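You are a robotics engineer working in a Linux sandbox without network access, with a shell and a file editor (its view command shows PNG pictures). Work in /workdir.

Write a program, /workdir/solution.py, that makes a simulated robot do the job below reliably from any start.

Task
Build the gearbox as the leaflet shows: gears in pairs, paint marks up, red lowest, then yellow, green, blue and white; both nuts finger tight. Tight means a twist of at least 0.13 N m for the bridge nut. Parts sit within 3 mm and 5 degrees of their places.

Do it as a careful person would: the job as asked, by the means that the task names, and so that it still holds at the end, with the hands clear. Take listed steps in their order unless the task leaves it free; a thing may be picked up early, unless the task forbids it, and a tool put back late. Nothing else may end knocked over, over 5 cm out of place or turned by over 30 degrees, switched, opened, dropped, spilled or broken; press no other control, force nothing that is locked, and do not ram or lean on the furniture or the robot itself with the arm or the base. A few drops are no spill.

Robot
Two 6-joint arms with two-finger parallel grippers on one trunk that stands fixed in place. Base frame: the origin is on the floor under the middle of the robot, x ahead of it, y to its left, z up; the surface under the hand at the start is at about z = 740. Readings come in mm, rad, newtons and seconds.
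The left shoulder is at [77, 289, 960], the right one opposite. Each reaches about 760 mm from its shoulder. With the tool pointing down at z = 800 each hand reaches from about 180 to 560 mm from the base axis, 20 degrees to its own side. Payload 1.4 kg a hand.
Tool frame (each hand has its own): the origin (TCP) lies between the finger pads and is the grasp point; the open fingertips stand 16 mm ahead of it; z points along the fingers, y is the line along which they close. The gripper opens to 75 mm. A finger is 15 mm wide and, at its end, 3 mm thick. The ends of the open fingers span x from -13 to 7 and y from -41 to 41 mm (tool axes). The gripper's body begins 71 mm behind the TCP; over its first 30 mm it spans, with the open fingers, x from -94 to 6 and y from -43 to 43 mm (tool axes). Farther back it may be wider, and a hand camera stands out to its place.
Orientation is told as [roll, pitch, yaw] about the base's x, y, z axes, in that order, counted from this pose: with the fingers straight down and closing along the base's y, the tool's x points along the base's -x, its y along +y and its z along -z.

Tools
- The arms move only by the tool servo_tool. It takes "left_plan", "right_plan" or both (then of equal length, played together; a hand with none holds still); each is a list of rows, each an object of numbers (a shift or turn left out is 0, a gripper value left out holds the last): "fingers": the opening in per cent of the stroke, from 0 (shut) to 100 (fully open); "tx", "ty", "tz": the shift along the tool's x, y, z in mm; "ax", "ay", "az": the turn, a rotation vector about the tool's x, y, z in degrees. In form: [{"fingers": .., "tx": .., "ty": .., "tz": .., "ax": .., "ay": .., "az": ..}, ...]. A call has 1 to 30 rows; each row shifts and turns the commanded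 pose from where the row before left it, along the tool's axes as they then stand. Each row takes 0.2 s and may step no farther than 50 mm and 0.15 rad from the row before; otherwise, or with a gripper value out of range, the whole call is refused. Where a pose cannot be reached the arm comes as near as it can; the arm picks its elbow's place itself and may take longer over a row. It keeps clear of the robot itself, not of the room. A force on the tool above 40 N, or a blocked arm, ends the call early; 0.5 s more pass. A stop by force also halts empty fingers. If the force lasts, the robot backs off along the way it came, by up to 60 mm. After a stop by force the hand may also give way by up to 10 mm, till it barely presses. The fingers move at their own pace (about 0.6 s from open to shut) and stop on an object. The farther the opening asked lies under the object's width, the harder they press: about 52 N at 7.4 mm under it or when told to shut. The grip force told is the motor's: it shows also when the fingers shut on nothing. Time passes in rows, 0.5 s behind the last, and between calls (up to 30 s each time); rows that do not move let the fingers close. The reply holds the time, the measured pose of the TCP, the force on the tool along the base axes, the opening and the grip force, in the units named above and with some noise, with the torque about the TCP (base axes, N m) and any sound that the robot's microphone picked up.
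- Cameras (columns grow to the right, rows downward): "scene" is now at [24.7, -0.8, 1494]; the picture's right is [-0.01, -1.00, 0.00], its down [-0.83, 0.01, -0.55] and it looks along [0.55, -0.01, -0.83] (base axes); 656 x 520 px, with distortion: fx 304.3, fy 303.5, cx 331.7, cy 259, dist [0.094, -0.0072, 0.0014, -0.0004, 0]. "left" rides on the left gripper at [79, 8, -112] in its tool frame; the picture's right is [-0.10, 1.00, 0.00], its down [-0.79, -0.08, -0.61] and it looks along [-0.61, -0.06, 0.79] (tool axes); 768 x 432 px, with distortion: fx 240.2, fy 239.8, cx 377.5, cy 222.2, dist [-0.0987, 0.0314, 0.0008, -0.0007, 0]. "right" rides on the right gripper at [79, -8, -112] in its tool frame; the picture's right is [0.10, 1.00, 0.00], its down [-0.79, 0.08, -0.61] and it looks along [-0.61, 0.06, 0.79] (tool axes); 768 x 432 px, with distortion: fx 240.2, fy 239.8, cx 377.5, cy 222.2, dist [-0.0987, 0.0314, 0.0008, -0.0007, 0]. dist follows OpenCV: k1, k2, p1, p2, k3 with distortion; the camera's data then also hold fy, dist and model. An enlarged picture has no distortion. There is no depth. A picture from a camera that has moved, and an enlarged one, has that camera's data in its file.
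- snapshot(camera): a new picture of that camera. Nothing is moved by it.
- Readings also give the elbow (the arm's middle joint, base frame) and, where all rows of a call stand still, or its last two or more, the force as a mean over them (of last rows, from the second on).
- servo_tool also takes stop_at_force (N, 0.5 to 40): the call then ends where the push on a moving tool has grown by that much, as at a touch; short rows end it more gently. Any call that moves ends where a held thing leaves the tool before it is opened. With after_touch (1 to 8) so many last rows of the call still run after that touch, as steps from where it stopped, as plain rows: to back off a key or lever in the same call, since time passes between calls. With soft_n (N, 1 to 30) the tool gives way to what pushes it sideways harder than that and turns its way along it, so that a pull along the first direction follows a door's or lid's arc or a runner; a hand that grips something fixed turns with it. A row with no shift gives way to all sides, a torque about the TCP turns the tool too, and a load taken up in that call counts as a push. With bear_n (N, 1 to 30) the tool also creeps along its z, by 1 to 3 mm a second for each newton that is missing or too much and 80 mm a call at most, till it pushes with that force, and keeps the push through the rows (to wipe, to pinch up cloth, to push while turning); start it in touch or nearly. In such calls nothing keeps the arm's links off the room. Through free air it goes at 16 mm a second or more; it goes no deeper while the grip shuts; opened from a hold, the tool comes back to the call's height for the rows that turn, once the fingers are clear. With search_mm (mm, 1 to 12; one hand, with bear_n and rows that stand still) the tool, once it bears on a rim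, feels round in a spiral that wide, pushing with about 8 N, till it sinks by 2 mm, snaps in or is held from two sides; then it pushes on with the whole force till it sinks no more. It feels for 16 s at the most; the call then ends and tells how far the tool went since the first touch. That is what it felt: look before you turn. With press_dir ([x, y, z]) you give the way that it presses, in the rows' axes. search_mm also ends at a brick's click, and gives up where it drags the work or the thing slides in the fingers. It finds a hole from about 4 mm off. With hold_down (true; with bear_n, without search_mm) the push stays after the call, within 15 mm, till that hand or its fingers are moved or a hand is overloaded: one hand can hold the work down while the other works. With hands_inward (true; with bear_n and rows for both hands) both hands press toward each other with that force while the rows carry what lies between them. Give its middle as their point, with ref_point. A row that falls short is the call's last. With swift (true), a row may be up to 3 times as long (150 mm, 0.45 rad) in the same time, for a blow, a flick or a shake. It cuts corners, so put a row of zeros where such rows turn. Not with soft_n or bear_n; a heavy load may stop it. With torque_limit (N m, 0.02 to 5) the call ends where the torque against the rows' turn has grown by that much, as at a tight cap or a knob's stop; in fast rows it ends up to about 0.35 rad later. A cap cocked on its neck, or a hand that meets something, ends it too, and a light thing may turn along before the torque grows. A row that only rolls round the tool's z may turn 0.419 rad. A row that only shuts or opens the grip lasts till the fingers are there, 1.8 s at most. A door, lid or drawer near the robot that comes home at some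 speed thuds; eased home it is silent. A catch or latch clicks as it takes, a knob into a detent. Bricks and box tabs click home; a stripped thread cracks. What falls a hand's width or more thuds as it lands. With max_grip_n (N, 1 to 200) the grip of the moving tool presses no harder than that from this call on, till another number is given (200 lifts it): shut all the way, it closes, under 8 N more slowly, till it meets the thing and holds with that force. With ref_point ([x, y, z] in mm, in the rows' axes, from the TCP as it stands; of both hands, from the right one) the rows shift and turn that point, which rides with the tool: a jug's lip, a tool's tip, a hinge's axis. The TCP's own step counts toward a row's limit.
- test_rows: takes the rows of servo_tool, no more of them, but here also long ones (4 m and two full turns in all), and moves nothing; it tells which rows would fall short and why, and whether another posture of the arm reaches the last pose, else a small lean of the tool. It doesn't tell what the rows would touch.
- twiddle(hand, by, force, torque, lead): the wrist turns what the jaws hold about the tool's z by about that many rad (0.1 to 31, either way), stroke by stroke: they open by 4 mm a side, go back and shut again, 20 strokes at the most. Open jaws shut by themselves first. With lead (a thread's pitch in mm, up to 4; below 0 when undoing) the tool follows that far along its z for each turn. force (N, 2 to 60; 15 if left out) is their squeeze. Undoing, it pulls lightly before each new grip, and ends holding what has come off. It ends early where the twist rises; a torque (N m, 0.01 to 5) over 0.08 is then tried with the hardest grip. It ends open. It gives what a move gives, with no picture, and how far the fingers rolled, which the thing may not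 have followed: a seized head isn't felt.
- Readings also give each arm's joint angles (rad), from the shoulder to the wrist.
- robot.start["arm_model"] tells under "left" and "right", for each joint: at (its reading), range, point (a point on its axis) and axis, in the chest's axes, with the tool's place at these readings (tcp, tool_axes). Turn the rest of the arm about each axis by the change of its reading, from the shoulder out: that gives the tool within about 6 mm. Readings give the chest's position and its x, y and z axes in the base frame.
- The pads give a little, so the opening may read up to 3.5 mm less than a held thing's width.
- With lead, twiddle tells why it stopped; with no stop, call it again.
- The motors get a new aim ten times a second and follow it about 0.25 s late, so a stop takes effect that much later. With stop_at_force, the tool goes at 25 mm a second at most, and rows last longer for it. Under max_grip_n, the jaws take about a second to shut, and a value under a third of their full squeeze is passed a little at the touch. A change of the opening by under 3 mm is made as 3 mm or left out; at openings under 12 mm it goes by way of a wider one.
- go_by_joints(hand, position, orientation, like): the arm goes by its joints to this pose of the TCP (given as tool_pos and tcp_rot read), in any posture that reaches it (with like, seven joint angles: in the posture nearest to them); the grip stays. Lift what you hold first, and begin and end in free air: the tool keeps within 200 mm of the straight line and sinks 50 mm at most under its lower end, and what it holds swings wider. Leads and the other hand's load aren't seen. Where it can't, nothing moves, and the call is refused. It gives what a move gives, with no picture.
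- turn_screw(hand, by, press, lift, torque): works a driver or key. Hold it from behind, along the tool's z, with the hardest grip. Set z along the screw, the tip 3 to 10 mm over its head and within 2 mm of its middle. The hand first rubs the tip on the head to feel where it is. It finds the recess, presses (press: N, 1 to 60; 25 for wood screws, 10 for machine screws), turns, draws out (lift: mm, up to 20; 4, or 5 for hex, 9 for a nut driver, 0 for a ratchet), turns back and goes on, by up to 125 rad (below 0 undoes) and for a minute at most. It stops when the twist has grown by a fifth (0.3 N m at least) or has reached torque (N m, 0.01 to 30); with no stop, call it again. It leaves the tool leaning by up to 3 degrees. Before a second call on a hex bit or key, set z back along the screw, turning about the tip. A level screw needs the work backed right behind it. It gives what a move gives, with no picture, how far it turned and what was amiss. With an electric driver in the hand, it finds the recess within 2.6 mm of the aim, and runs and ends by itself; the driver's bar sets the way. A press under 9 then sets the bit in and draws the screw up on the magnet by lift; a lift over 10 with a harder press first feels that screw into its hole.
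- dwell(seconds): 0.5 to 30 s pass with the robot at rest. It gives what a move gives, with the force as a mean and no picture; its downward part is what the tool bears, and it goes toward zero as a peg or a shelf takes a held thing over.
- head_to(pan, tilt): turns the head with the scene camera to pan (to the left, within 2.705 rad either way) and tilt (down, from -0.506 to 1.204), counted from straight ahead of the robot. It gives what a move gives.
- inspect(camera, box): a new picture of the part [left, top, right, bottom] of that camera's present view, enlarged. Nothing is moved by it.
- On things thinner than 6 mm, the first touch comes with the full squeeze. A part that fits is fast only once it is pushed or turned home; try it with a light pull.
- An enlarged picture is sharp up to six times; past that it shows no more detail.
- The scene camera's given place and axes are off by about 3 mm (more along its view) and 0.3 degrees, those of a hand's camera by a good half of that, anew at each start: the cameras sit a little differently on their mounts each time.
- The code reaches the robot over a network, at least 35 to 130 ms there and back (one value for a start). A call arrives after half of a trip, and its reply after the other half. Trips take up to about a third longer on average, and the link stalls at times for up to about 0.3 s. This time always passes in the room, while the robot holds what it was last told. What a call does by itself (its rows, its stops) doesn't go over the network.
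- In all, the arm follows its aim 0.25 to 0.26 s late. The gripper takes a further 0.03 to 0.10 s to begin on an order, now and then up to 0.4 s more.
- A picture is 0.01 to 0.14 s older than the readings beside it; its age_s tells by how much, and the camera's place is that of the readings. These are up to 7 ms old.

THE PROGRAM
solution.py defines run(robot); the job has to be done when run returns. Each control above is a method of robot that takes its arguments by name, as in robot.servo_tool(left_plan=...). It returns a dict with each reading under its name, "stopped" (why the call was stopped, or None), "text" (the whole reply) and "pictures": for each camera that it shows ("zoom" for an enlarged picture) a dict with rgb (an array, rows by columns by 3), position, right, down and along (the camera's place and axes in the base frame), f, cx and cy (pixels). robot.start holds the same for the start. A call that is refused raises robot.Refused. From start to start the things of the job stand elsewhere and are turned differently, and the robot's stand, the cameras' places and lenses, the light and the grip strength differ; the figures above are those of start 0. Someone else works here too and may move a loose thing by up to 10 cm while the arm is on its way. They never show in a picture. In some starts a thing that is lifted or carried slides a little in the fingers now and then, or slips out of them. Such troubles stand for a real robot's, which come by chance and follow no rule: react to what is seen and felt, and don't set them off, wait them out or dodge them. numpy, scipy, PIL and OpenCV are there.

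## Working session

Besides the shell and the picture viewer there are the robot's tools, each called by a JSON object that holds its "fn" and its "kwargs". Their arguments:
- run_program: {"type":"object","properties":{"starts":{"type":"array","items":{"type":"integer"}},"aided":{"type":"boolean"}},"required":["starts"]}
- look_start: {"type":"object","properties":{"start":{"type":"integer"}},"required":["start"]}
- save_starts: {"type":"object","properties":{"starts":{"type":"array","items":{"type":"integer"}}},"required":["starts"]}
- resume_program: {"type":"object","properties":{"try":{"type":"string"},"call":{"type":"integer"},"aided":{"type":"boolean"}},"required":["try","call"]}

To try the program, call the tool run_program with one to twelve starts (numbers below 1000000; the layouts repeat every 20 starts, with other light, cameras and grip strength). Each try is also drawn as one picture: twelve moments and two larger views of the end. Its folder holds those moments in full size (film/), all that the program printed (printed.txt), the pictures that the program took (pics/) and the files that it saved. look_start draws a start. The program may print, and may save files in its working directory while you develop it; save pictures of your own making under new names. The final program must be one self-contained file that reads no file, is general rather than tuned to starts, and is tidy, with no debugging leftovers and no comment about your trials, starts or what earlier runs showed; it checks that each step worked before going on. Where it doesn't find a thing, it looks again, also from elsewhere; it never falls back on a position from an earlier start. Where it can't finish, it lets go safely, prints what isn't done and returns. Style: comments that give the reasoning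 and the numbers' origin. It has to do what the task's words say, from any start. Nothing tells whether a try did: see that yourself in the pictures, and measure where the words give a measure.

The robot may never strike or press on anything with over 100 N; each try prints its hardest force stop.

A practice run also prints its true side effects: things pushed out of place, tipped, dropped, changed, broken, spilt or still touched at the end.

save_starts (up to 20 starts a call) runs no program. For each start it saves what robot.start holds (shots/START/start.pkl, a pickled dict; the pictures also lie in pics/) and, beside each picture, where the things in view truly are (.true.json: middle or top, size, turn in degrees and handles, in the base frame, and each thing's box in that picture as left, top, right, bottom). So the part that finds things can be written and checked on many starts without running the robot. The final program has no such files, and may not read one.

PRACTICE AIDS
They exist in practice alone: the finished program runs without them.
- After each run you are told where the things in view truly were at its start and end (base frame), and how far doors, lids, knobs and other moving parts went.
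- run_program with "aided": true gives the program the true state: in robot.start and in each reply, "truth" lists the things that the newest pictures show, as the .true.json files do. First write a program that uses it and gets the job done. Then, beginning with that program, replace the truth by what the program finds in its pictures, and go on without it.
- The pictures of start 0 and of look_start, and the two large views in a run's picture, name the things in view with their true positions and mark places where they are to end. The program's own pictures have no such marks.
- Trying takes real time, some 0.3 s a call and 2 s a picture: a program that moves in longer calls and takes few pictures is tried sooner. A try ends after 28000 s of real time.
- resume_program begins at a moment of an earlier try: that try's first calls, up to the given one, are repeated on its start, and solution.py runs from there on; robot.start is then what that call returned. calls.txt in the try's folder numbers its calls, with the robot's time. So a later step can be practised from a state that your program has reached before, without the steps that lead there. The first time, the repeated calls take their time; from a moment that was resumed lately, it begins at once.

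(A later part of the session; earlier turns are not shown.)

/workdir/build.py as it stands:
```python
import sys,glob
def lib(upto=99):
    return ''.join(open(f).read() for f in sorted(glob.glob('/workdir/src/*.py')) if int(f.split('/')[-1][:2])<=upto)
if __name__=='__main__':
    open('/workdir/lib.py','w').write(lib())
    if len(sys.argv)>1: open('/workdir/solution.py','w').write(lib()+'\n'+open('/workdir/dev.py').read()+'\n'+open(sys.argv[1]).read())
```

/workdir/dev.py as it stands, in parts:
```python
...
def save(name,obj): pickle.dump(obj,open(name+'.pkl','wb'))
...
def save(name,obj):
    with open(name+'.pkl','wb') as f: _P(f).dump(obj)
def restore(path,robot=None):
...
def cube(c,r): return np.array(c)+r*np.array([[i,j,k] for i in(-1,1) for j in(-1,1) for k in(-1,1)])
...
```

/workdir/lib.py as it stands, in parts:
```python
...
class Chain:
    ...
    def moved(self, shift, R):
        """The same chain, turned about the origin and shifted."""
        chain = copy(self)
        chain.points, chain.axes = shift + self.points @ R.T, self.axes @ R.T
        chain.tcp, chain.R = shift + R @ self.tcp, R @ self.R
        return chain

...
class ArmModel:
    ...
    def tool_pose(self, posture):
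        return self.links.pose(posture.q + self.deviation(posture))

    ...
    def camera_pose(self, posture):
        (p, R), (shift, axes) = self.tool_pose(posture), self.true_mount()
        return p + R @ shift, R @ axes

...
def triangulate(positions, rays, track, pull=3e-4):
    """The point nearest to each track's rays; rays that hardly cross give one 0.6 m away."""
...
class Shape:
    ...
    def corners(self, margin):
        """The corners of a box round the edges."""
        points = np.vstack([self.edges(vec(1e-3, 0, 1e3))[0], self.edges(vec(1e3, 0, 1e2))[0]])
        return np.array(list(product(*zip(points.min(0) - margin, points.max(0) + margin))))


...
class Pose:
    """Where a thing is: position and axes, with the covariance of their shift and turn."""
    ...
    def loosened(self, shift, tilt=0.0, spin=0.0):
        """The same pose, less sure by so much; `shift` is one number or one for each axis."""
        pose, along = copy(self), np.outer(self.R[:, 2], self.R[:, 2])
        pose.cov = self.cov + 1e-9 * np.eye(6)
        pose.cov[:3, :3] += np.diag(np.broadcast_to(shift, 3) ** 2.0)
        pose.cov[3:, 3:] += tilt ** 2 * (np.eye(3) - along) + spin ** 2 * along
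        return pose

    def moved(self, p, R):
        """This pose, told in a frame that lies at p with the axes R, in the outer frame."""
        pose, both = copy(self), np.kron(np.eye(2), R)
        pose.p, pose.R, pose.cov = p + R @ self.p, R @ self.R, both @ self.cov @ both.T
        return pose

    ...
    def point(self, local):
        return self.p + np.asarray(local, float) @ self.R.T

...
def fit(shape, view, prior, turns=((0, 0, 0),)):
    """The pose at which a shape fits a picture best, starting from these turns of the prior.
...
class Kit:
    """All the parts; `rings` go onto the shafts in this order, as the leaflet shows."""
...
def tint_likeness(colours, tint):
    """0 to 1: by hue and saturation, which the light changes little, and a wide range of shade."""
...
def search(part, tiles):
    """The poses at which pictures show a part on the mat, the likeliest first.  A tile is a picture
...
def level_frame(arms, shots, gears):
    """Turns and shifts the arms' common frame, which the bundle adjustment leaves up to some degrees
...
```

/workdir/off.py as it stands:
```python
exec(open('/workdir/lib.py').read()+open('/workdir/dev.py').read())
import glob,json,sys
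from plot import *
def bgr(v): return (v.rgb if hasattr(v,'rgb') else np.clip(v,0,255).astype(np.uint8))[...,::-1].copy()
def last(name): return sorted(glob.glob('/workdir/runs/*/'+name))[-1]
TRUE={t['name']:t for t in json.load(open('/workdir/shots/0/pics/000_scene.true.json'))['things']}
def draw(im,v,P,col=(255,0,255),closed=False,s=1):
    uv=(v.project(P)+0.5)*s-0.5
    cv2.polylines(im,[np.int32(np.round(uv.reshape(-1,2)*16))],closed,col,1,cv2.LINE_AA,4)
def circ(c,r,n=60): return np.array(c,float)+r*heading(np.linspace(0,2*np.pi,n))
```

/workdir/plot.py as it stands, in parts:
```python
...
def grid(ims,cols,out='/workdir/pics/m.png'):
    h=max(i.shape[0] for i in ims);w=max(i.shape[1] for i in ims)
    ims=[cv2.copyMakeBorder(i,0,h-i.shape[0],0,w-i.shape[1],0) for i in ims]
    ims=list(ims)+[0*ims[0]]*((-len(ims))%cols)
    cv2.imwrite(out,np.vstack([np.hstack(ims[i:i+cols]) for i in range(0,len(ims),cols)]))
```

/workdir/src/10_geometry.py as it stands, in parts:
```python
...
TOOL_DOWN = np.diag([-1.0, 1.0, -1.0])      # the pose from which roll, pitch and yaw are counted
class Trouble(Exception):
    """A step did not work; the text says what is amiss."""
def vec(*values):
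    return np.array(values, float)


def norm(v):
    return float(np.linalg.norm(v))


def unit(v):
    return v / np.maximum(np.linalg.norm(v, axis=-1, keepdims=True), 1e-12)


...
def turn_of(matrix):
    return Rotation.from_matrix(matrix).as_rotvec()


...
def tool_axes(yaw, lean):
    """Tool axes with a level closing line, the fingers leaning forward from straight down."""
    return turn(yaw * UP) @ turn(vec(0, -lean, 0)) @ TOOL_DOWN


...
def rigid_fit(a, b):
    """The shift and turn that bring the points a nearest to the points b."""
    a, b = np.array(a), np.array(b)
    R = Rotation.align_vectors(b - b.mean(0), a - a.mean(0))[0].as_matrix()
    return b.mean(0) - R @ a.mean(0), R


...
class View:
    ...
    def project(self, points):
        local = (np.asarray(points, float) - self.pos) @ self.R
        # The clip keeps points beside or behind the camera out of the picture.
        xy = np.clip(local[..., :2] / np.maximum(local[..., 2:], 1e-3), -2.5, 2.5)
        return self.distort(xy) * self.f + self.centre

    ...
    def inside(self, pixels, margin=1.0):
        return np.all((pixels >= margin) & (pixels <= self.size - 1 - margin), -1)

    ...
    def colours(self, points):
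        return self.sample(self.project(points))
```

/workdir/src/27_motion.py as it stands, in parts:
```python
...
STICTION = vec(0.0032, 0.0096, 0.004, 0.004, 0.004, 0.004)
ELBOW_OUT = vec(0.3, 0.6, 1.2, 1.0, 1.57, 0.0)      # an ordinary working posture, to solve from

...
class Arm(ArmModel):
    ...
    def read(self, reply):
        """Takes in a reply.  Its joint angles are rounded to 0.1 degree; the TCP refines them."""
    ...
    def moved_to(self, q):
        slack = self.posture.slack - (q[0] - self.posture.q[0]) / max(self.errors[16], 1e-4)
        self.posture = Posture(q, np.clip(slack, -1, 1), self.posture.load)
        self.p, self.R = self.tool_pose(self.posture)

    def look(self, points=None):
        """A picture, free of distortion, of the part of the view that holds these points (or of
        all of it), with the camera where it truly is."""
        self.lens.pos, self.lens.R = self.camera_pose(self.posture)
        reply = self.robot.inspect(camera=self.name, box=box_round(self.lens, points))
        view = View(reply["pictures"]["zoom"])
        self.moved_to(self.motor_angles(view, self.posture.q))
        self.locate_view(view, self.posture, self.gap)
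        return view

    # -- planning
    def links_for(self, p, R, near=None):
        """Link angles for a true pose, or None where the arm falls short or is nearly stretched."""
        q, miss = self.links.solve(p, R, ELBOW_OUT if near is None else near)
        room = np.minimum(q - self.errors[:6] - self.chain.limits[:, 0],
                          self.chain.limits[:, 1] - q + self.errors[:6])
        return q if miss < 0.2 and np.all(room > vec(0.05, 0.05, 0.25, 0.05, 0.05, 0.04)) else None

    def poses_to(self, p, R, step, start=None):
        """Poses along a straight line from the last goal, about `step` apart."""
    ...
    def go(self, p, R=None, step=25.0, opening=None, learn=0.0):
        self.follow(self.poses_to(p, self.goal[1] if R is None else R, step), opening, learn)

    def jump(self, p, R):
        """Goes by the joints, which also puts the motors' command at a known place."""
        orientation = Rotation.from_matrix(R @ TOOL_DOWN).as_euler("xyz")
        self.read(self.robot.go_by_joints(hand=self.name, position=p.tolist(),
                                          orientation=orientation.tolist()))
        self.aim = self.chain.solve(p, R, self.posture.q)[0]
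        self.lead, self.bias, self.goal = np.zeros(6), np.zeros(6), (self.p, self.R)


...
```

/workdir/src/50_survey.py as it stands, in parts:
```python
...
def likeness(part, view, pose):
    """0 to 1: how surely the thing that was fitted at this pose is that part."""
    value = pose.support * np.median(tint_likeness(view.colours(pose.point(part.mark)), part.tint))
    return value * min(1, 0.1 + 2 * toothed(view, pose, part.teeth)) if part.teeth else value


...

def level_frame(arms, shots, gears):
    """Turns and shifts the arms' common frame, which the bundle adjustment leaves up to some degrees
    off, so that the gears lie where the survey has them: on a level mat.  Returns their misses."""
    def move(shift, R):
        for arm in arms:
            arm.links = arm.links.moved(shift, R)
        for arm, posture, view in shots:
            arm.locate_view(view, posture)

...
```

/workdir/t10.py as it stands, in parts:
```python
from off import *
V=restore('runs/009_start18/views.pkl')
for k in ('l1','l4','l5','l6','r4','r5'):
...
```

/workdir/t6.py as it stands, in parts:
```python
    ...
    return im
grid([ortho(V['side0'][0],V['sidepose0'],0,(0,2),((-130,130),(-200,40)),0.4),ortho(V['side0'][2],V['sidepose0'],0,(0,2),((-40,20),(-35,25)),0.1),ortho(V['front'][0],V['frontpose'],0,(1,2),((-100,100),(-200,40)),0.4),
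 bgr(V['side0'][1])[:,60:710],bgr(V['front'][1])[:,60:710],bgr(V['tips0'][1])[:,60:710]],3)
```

```bash
cd /workdir && cat > t22.py <<'E'
from off import *
arms,shots,tiles,dev=restore(f'runs/012_start10/cal.pkl');k=Kit()
for a in arms: a.links=a.chain
for g in k.gears: g.pose=search(g,tiles)[0]
try: level_frame(arms,shots,k.gears)
except Trouble: pass
for g in k.gears:
  E=[];D=[];S=[];I=[]
  for i,(_,_,view) in enumerate(shots):
    if norm(view.pos - g.pose.p) < 430 and unit(view.pos - g.pose.p)[2] > 0.45:
        pose = fit(g.shape, view, Pose(g.pose.p, shift=(7, 7, 3), tilt=0.01))
        s=pose.support*np.median(tint_likeness(view.colours(pose.point(g.mark)), g.tint))
        if s>0.2: E.append(view.pos);D.append(unit(pose.p-view.pos));S.append(s);I.append(i)
  E=np.array(E);D=np.array(D)
  if len(E)<2: print(g.name,len(E));continue
  X=triangulate(E,D,np.zeros(len(E),int),0)[0];print(g.name,X-g.pose.p,I,np.array(S),np.linalg.norm(np.cross(X-E,D),axis=1))
E
python t22.py
```

```text
red bright gear [ 7.83  0.97 -2.01] [2, 5] [0.24 0.21] [0.51 0.51]
red dark gear [6.43 3.9  1.51] [5, 6, 14, 15, 21, 22, 23, 24, 25, 27] [0.25 0.36 0.32 0.46 0.3  0.21 0.31 0.57 0.35 0.25] [0.16 0.35 1.35 0.84 0.75 0.62 0.99 1.53 0.7  0.4 ]
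yellow bright gear [ 7.57  2.99 -0.09] [2, 6, 7, 8, 9, 10, 18, 19, 20] [0.21 0.21 0.3  0.24 0.29 0.36 0.45 0.48 0.53] [0.83 1.17 1.53 3.21 0.21 0.72 0.95 0.77 1.98]
yellow dark gear 1
green bright gear [ 9.72  1.19 -6.4 ] [3, 4] [0.29 0.37] [0.04 0.04]
green dark gear [6.08 3.77 1.02] [15, 16, 19] [0.22 0.73 0.42] [0.39 0.15 0.53]
blue bright gear [ 7.14  2.07 -0.85] [2, 5, 18, 19, 20] [0.2  0.53 0.2  0.21 0.28] [1.25 1.42 2.   0.72 1.62]
blue dark gear [5.76 4.78 0.85] [14, 15, 22, 23, 24, 26, 27] [0.4  0.75 0.4  0.36 0.52 0.47 0.25] [0.73 1.13 0.54 1.47 1.71 0.22 0.15]
white bright gear [8.77 2.65 0.05] [0, 1, 7, 8, 9, 10, 11, 13, 20] [0.34 0.33 0.32 0.33 0.33 0.5  0.3  0.3  0.62] [0.21 1.14 0.15 1.33 0.6  0.49 0.18 0.12 1.79]
white dark gear [4.84 3.29 0.56] [16, 17, 18] [0.29 0.51 0.69] [0.48 0.95 1.29]
```

```bash
cd /workdir && cat > t23.py <<'E'
from off import *
V=restore('runs/009_start18/views.pkl')
def rect(v,pose,u,w,off,ur,wr,res):
    p,R=pose;U=np.arange(*ur,res);W=np.arange(*wr,res)
    im=bgr(v.colours(p+(off+U[None,:,None]*u+W[:,None,None]*w)@R.T)*1.8)
    for k in range(-300,300,20):
        i=int((k-ur[0])/res);cv2.line(im,(i,0),(i,im.shape[0]),(0,160,0) if k else (255,0,255),1);cv2.putText(im,str(k),(i+2,12),0,0.35,(0,255,255))
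        i=int((k-wr[0])/res);cv2.line(im,(0,i),(im.shape[1],i),(0,160,0) if k else (255,0,255),1);cv2.putText(im,str(k),(2,i-2),0,0.35,(0,255,255))
    return im
X,Y,Z=np.eye(3)
print([(V['side'][0].pos-V['sidepose'][0])@V['sidepose'][1],(V['front'][0].pos-V['frontpose'][0])@V['frontpose'][1]])
grid([rect(V['side0'][1],V['sidepose0'],X,Z,0*X,(-130,150),(-220,30),0.37),rect(V['front'][1],V['frontpose'],Y,Z,0*X,(-140,140),(-220,30),0.37)],2)
E
python t23.py
```

```text
[array([  -1.34, -365.32,  -44.36]), array([-365.11,   -0.83,  -44.02])]
```

View /workdir/pics/m.png

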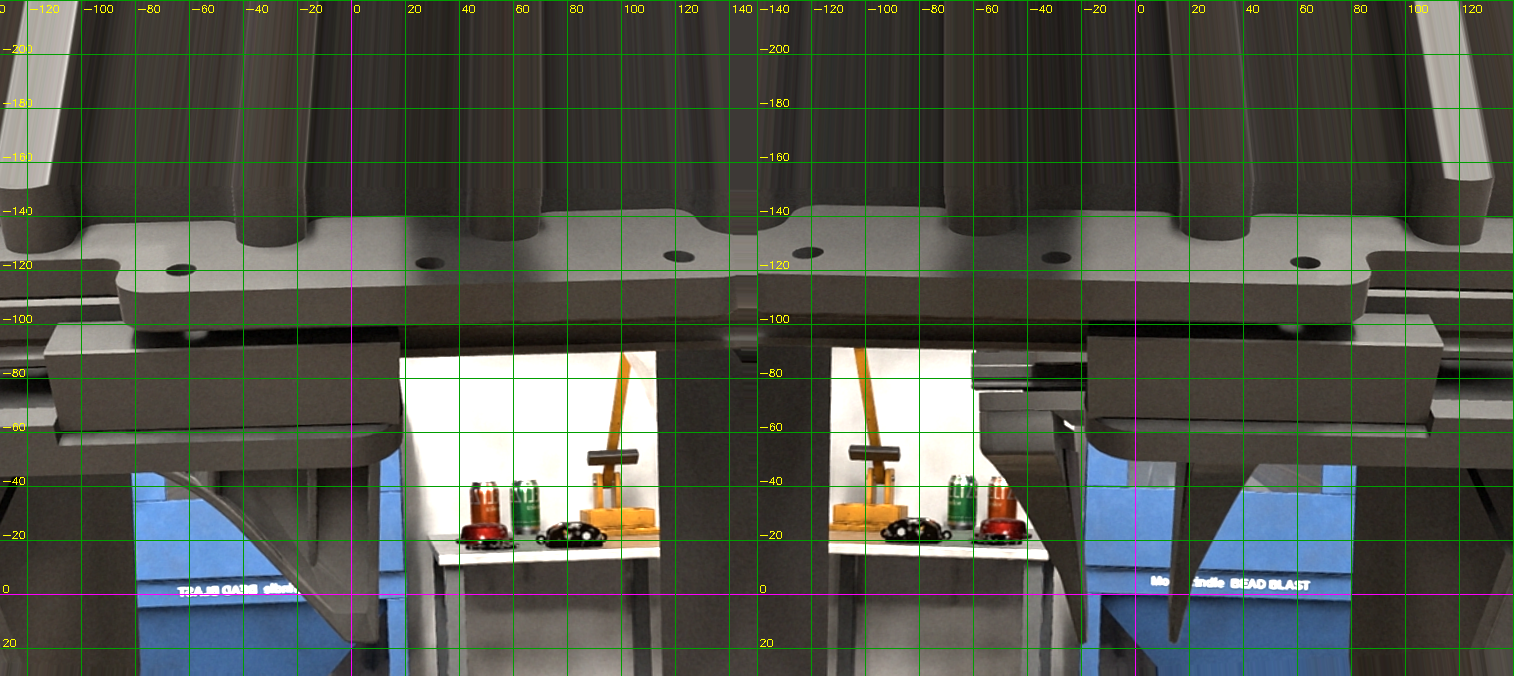

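```bash
cd /workdir && python - <<'E'
s=open('src/50_survey.py').read()
s=s[:s.index('def level_frame')]+'''def observe(arm, shape, prior, turns=((0, 0, 0),)):
    """Takes an enlarged picture of where a thing should be, and fits its shape there."""
    spread = 2.5 * np.sqrt(np.diag(prior.cov)[:3])
    view = arm.look(prior.point(shape.corners(2)) + np.array(list(product(*zip(-spread, spread)))) @ prior.R.T)
    return fit(shape, view, prior, turns), view


def level_frame(arms, shots, gears):
    """Turns and shifts the arms' common frame, which the bundle adjustment leaves up to some degrees
    off, so that the gears lie where the survey has them: on a level mat."""
    def move(shift, R):
        for arm in arms:
            arm.links = arm.links.moved(shift, R)
            arm.moved_to(arm.posture.q)
            arm.goal = shift + R @ arm.goal[0], R @ arm.goal[1]

    # The TCP's readings are right to some millimetres, which is good enough to find the gears by.
    move(*rigid_fit([arm.tool_pose(posture)[0] for arm, posture, _ in shots],
                    [arm.chain.pose(posture.q)[0] for arm, posture, _ in shots]))
    seen = {}
    for arm in arms:
        for x, y, yaw, lean in ((490, 230, -0.9, 0.3), (440, 150, 0.5, 0.2)):
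            arm.go(vec(x, arm.side * y, 975), tool_axes(arm.side * yaw, lean))
            for gear in gears:
                prior = seen.get(gear, Pose(gear.pose.p, shift=(7, 7, 4))).loosened(0.5, 0.01)
                if arm.side * prior.p[1] > 0 and arm.sees(prior.p):
                    pose, view = observe(arm, gear.shape, prior)
                    print(gear.name, '%.2f' % likeness(gear, view, pose), pose.p - gear.pose.p, np.degrees(turn_of(pose.R)))  # DEV
                    if likeness(gear, view, pose) > 0.3:
                        seen[gear] = pose
        arm.park()
    if len(seen) < 5:
        raise Trouble("the hand cameras show too few gears to level the frame by")
    shift, R = rigid_fit([pose.p for pose in seen.values()], [gear.pose.p for gear in seen])
    move(shift, R)
    for gear, pose in seen.items():
        gear.pose = Pose(shift + R @ pose.p)
    print(np.degrees(turn_of(R)), np.array([g.pose.p[2] for g in seen]))  # DEV
'''
open('src/50_survey.py','w').write(s)
s=open('src/27_motion.py').read()
s=s.replace('''    # -- planning
''','''    def sees(self, point):
        """Whether a point lies in the picture of this hand's camera, clear of its rim."""
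        self.lens.pos, self.lens.R = self.camera_pose(self.posture)
        return self.lens.inside(self.lens.project(point), 15)

    # -- planning
''').replace('''    def jump(''','''    def park(self):
        self.go(PARK * [1, self.side, 1], TOOL_DOWN, step=35)

    def jump(''').replace('''ELBOW_OUT =''','''PARK = vec(270, 450, 1000)      # of the left hand: out of the scene camera's view of the mat
ELBOW_OUT =''',1)
open('src/27_motion.py','w').write(s)
E
cat > e7.py <<'E'
def run(robot):
    arms,shots,tiles,dev=restore('/workdir/runs/012_start1/cal.pkl',robot);L,Rr=arms;k=Kit()
    for a in arms: a.links=a.chain
    for part in k.shafts+k.rings+[k.bridge]+k.bearings: part.pose=search(part,tiles)[0]
    level_frame(arms,shots,k.gears)
    save('state',(arms,[(p.name,p.pose) for p in k.shafts+k.rings+[k.bridge]+k.bearings]))
    robot.dwell(seconds=0.6)
    V={}
    Rr.go(vec(330,-230,1120),tool_axes(1.57,1.25),step=30)
    L.go(vec(330,80,1000),tool_axes(0,0),step=30,opening=36)
    V['side']=Rr.look(cube(L.p+[0,0,90],100)),(L.p,L.R)
    L.go(L.goal[0],tool_axes(-1.57,0))
    V['front']=Rr.look(cube(L.p+[0,0,90],100)),(L.p,L.R)
    L.go(L.goal[0]+[0,30,0],tool_axes(1.57,0))
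    V['back']=Rr.look(cube(L.p+[0,0,90],100)),(L.p,L.R)
    V['tips']=L.look(cube(L.p,25)),(L.p,L.R,L.gap)
    save('views',V)
E
python build.py e7.py
```

```text
(no output)
```

{"fn": "resume_program", "kwargs": {"try": "012_start1", "call": 69}}

```text
start 1: the program ran to its end; ended at 146 s after 32 calls; force stops 0; side effects: none; picture: runs/013_start1/film.png
truly, at the start (base frame, mm): thin gear shaft middle [590.0, 225.0, 829.0], turned -90.0 degrees; small thrust collar middle [360.0, 65.0, 756.0], turned -90.0 degrees; red marked bright gear middle [495.0, 240.0, 761.0], turned -90.0 degrees; yellow marked bright gear middle [375.0, 150.0, 761.0], turned -90.0 degrees; green marked bright gear middle [585.0, 150.0, 761.0], turned -90.0 degrees; blue marked bright gear middle [485.0, 160.0, 761.0], turned -90.0 degrees; white marked bright gear middle [390.0, 250.0, 761.0], turned -90.0 degrees; small shaft sleeve middle [355.0, 0.0, 758.0], turned -90.0 degrees; thick gear shaft middle [590.0, -295.0, 829.0], turned -90.0 degrees; large thrust collar middle [360.0, -125.0, 756.0], turned -90.0 degrees; red marked dark gear middle [375.0, -225.0, 761.0], turned -90.0 degrees; yellow marked dark gear middle [510.0, -355.0, 761.0], turned -90.0 degrees; green marked dark gear middle [490.0, -235.0, 761.0], turned -90.0 degrees; blue marked dark gear middle [395.0, -345.0, 761.0], turned -90.0 degrees; white marked dark gear middle [587.0, -210.0, 761.0], turned -90.0 degrees; large shaft sleeve middle [355.0, -60.0, 758.0], turned -90.0 degrees
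truly, at the end (base frame, mm): thin gear shaft middle [590.0, 225.0, 829.0], turned -90.0 degrees; small thrust collar middle [360.0, 65.0, 756.0], turned -90.0 degrees; red marked bright gear middle [495.0, 240.0, 761.0], turned -90.0 degrees; yellow marked bright gear middle [375.0, 150.0, 761.0], turned -90.0 degrees; green marked bright gear middle [585.0, 150.0, 761.0], turned -90.0 degrees; blue marked bright gear middle [485.0, 160.0, 761.0], turned -90.0 degrees; white marked bright gear middle [390.0, 250.0, 761.0], turned -90.0 degrees; small shaft sleeve middle [355.0, 0.0, 758.0], turned -90.0 degrees; thick gear shaft middle [590.0, -295.0, 829.0], turned -90.0 degrees; large thrust collar middle [360.0, -125.0, 756.0], turned -90.0 degrees; red marked dark gear middle [375.0, -225.0, 761.0], turned -90.0 degrees; yellow marked dark gear middle [510.0, -355.0, 761.0], turned -90.0 degrees; green marked dark gear middle [490.0, -235.0, 761.0], turned -90.0 degrees; blue marked dark gear middle [395.0, -345.0, 761.0], turned -90.0 degrees; white marked dark gear middle [587.0, -210.0, 761.0], turned -90.0 degrees; large shaft sleeve middle [355.0, -60.0, 758.0], turned -90.0 degrees
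red bright gear 0.60 [-11.39  -6.66  -0.34] [ 0.    0.02 -0.  ]
yellow bright gear 0.52 [-7.56 -4.06  0.46] [ 0.01  0.02 -0.  ]
green bright gear 0.54 [-15.13  -3.84  -0.43] [-0.1   0.05 -0.  ]
blue bright gear 0.55 [-11.22  -3.79   1.12] [-0.09  0.03 -0.  ]
red bright gear 0.38 [-10.31  -7.72  -2.78] [-0.32  0.16 -0.  ]
yellow bright gear 0.86 [-6.8  -5.85 -1.4 ] [-0.2   0.08 -0.  ]
green bright gear 0.38 [-12.73  -6.14  -3.03] [-0.38 -0.18 -0.  ]
blue bright gear 0.61 [-9.82 -6.41 -2.43] [-0.64  0.06 -0.  ]
white bright gear 0.81 [-7.31 -6.92 -3.15] [-0.07  0.07 -0.  ]
green dark gear 0.65 [-8.82  1.58 -3.09] [-0.02  0.09  0.  ]
white dark gear 0.85 [-10.07   2.05  -5.16] [-0.05  0.18 -0.  ]
red dark gear 0.49 [-6.25 -0.49 -1.58] [0.04 0.06 0.  ]
yellow dark gear 0.55 [-7.68  0.49 -3.76] [ 0.    0.17 -0.  ]
green dark gear 0.26 [-9.14  0.74 -1.42] [-0.17  0.32 -0.  ]
blue dark gear 0.41 [-6.24  0.12 -2.22] [ 0.12  0.18 -0.  ]
white dark gear 0.68 [-11.42   0.49  -2.37] [-0.21  1.01 -0.  ]
[-0.01 -0.27 -0.18] [770.92 771.74 771.05 771.23 770.05 770.59 771.78 771.6  770.04 771.04]
```

```bash
cd /workdir && cat > t23.py <<'E'
from off import *
V=restore('runs/013_start1/views.pkl')
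def rect(v,pose,u,w,off,ur,wr,res):
    p,R=pose;U=np.arange(*ur,res);W=np.arange(*wr,res)
    im=bgr(v.colours(p+(off+U[None,:,None]*u+W[:,None,None]*w)@R.T)*1.8)
    for k in range(-300,300,20):
        i=int((k-ur[0])/res);cv2.line(im,(i,0),(i,im.shape[0]),(0,160,0) if k else (255,0,255),1);cv2.putText(im,str(k),(i+2,12),0,0.35,(0,255,255))
        i=int((k-wr[0])/res);cv2.line(im,(0,i),(im.shape[1],i),(0,160,0) if k else (255,0,255),1);cv2.putText(im,str(k),(2,i-2),0,0.35,(0,255,255))
    return im
X,Y,Z=np.eye(3)
print([(V[k][0].pos-V[k][1][0])@V[k][1][1] for k in ('side','front','back')])
v,(p,R,gap)=V['tips'];im=bgr(v.image*2)
for sg in(-1,1):
    for P in ([(7,0,-30),(7,0,16),(-5,0,16),(-45,0,-24)],[(7,4+46/3,-30),(7,4,16),(-5,4,16),(-45,4+40/3,-24)]):
        draw(im,v,p+((np.array(P)+[0,gap/2,0])*[1,sg,1])@R.T)
print(gap)
grid([rect(*V['side'],X,Z,0*X,(-130,150),(-220,30),0.37),rect(*V['front'],Y,Z,-60*X,(-140,140),(-220,30),0.37),rect(*V['back'],Y,Z,0*X,(-140,140),(-220,30),0.37),im],2)
E
python t23.py
```

```text
[array([ 126.48, -530.02, -113.01]), array([-524.05, -150.48, -112.55]), array([ 565.04,  105.93, -114.98])]
36.0
```

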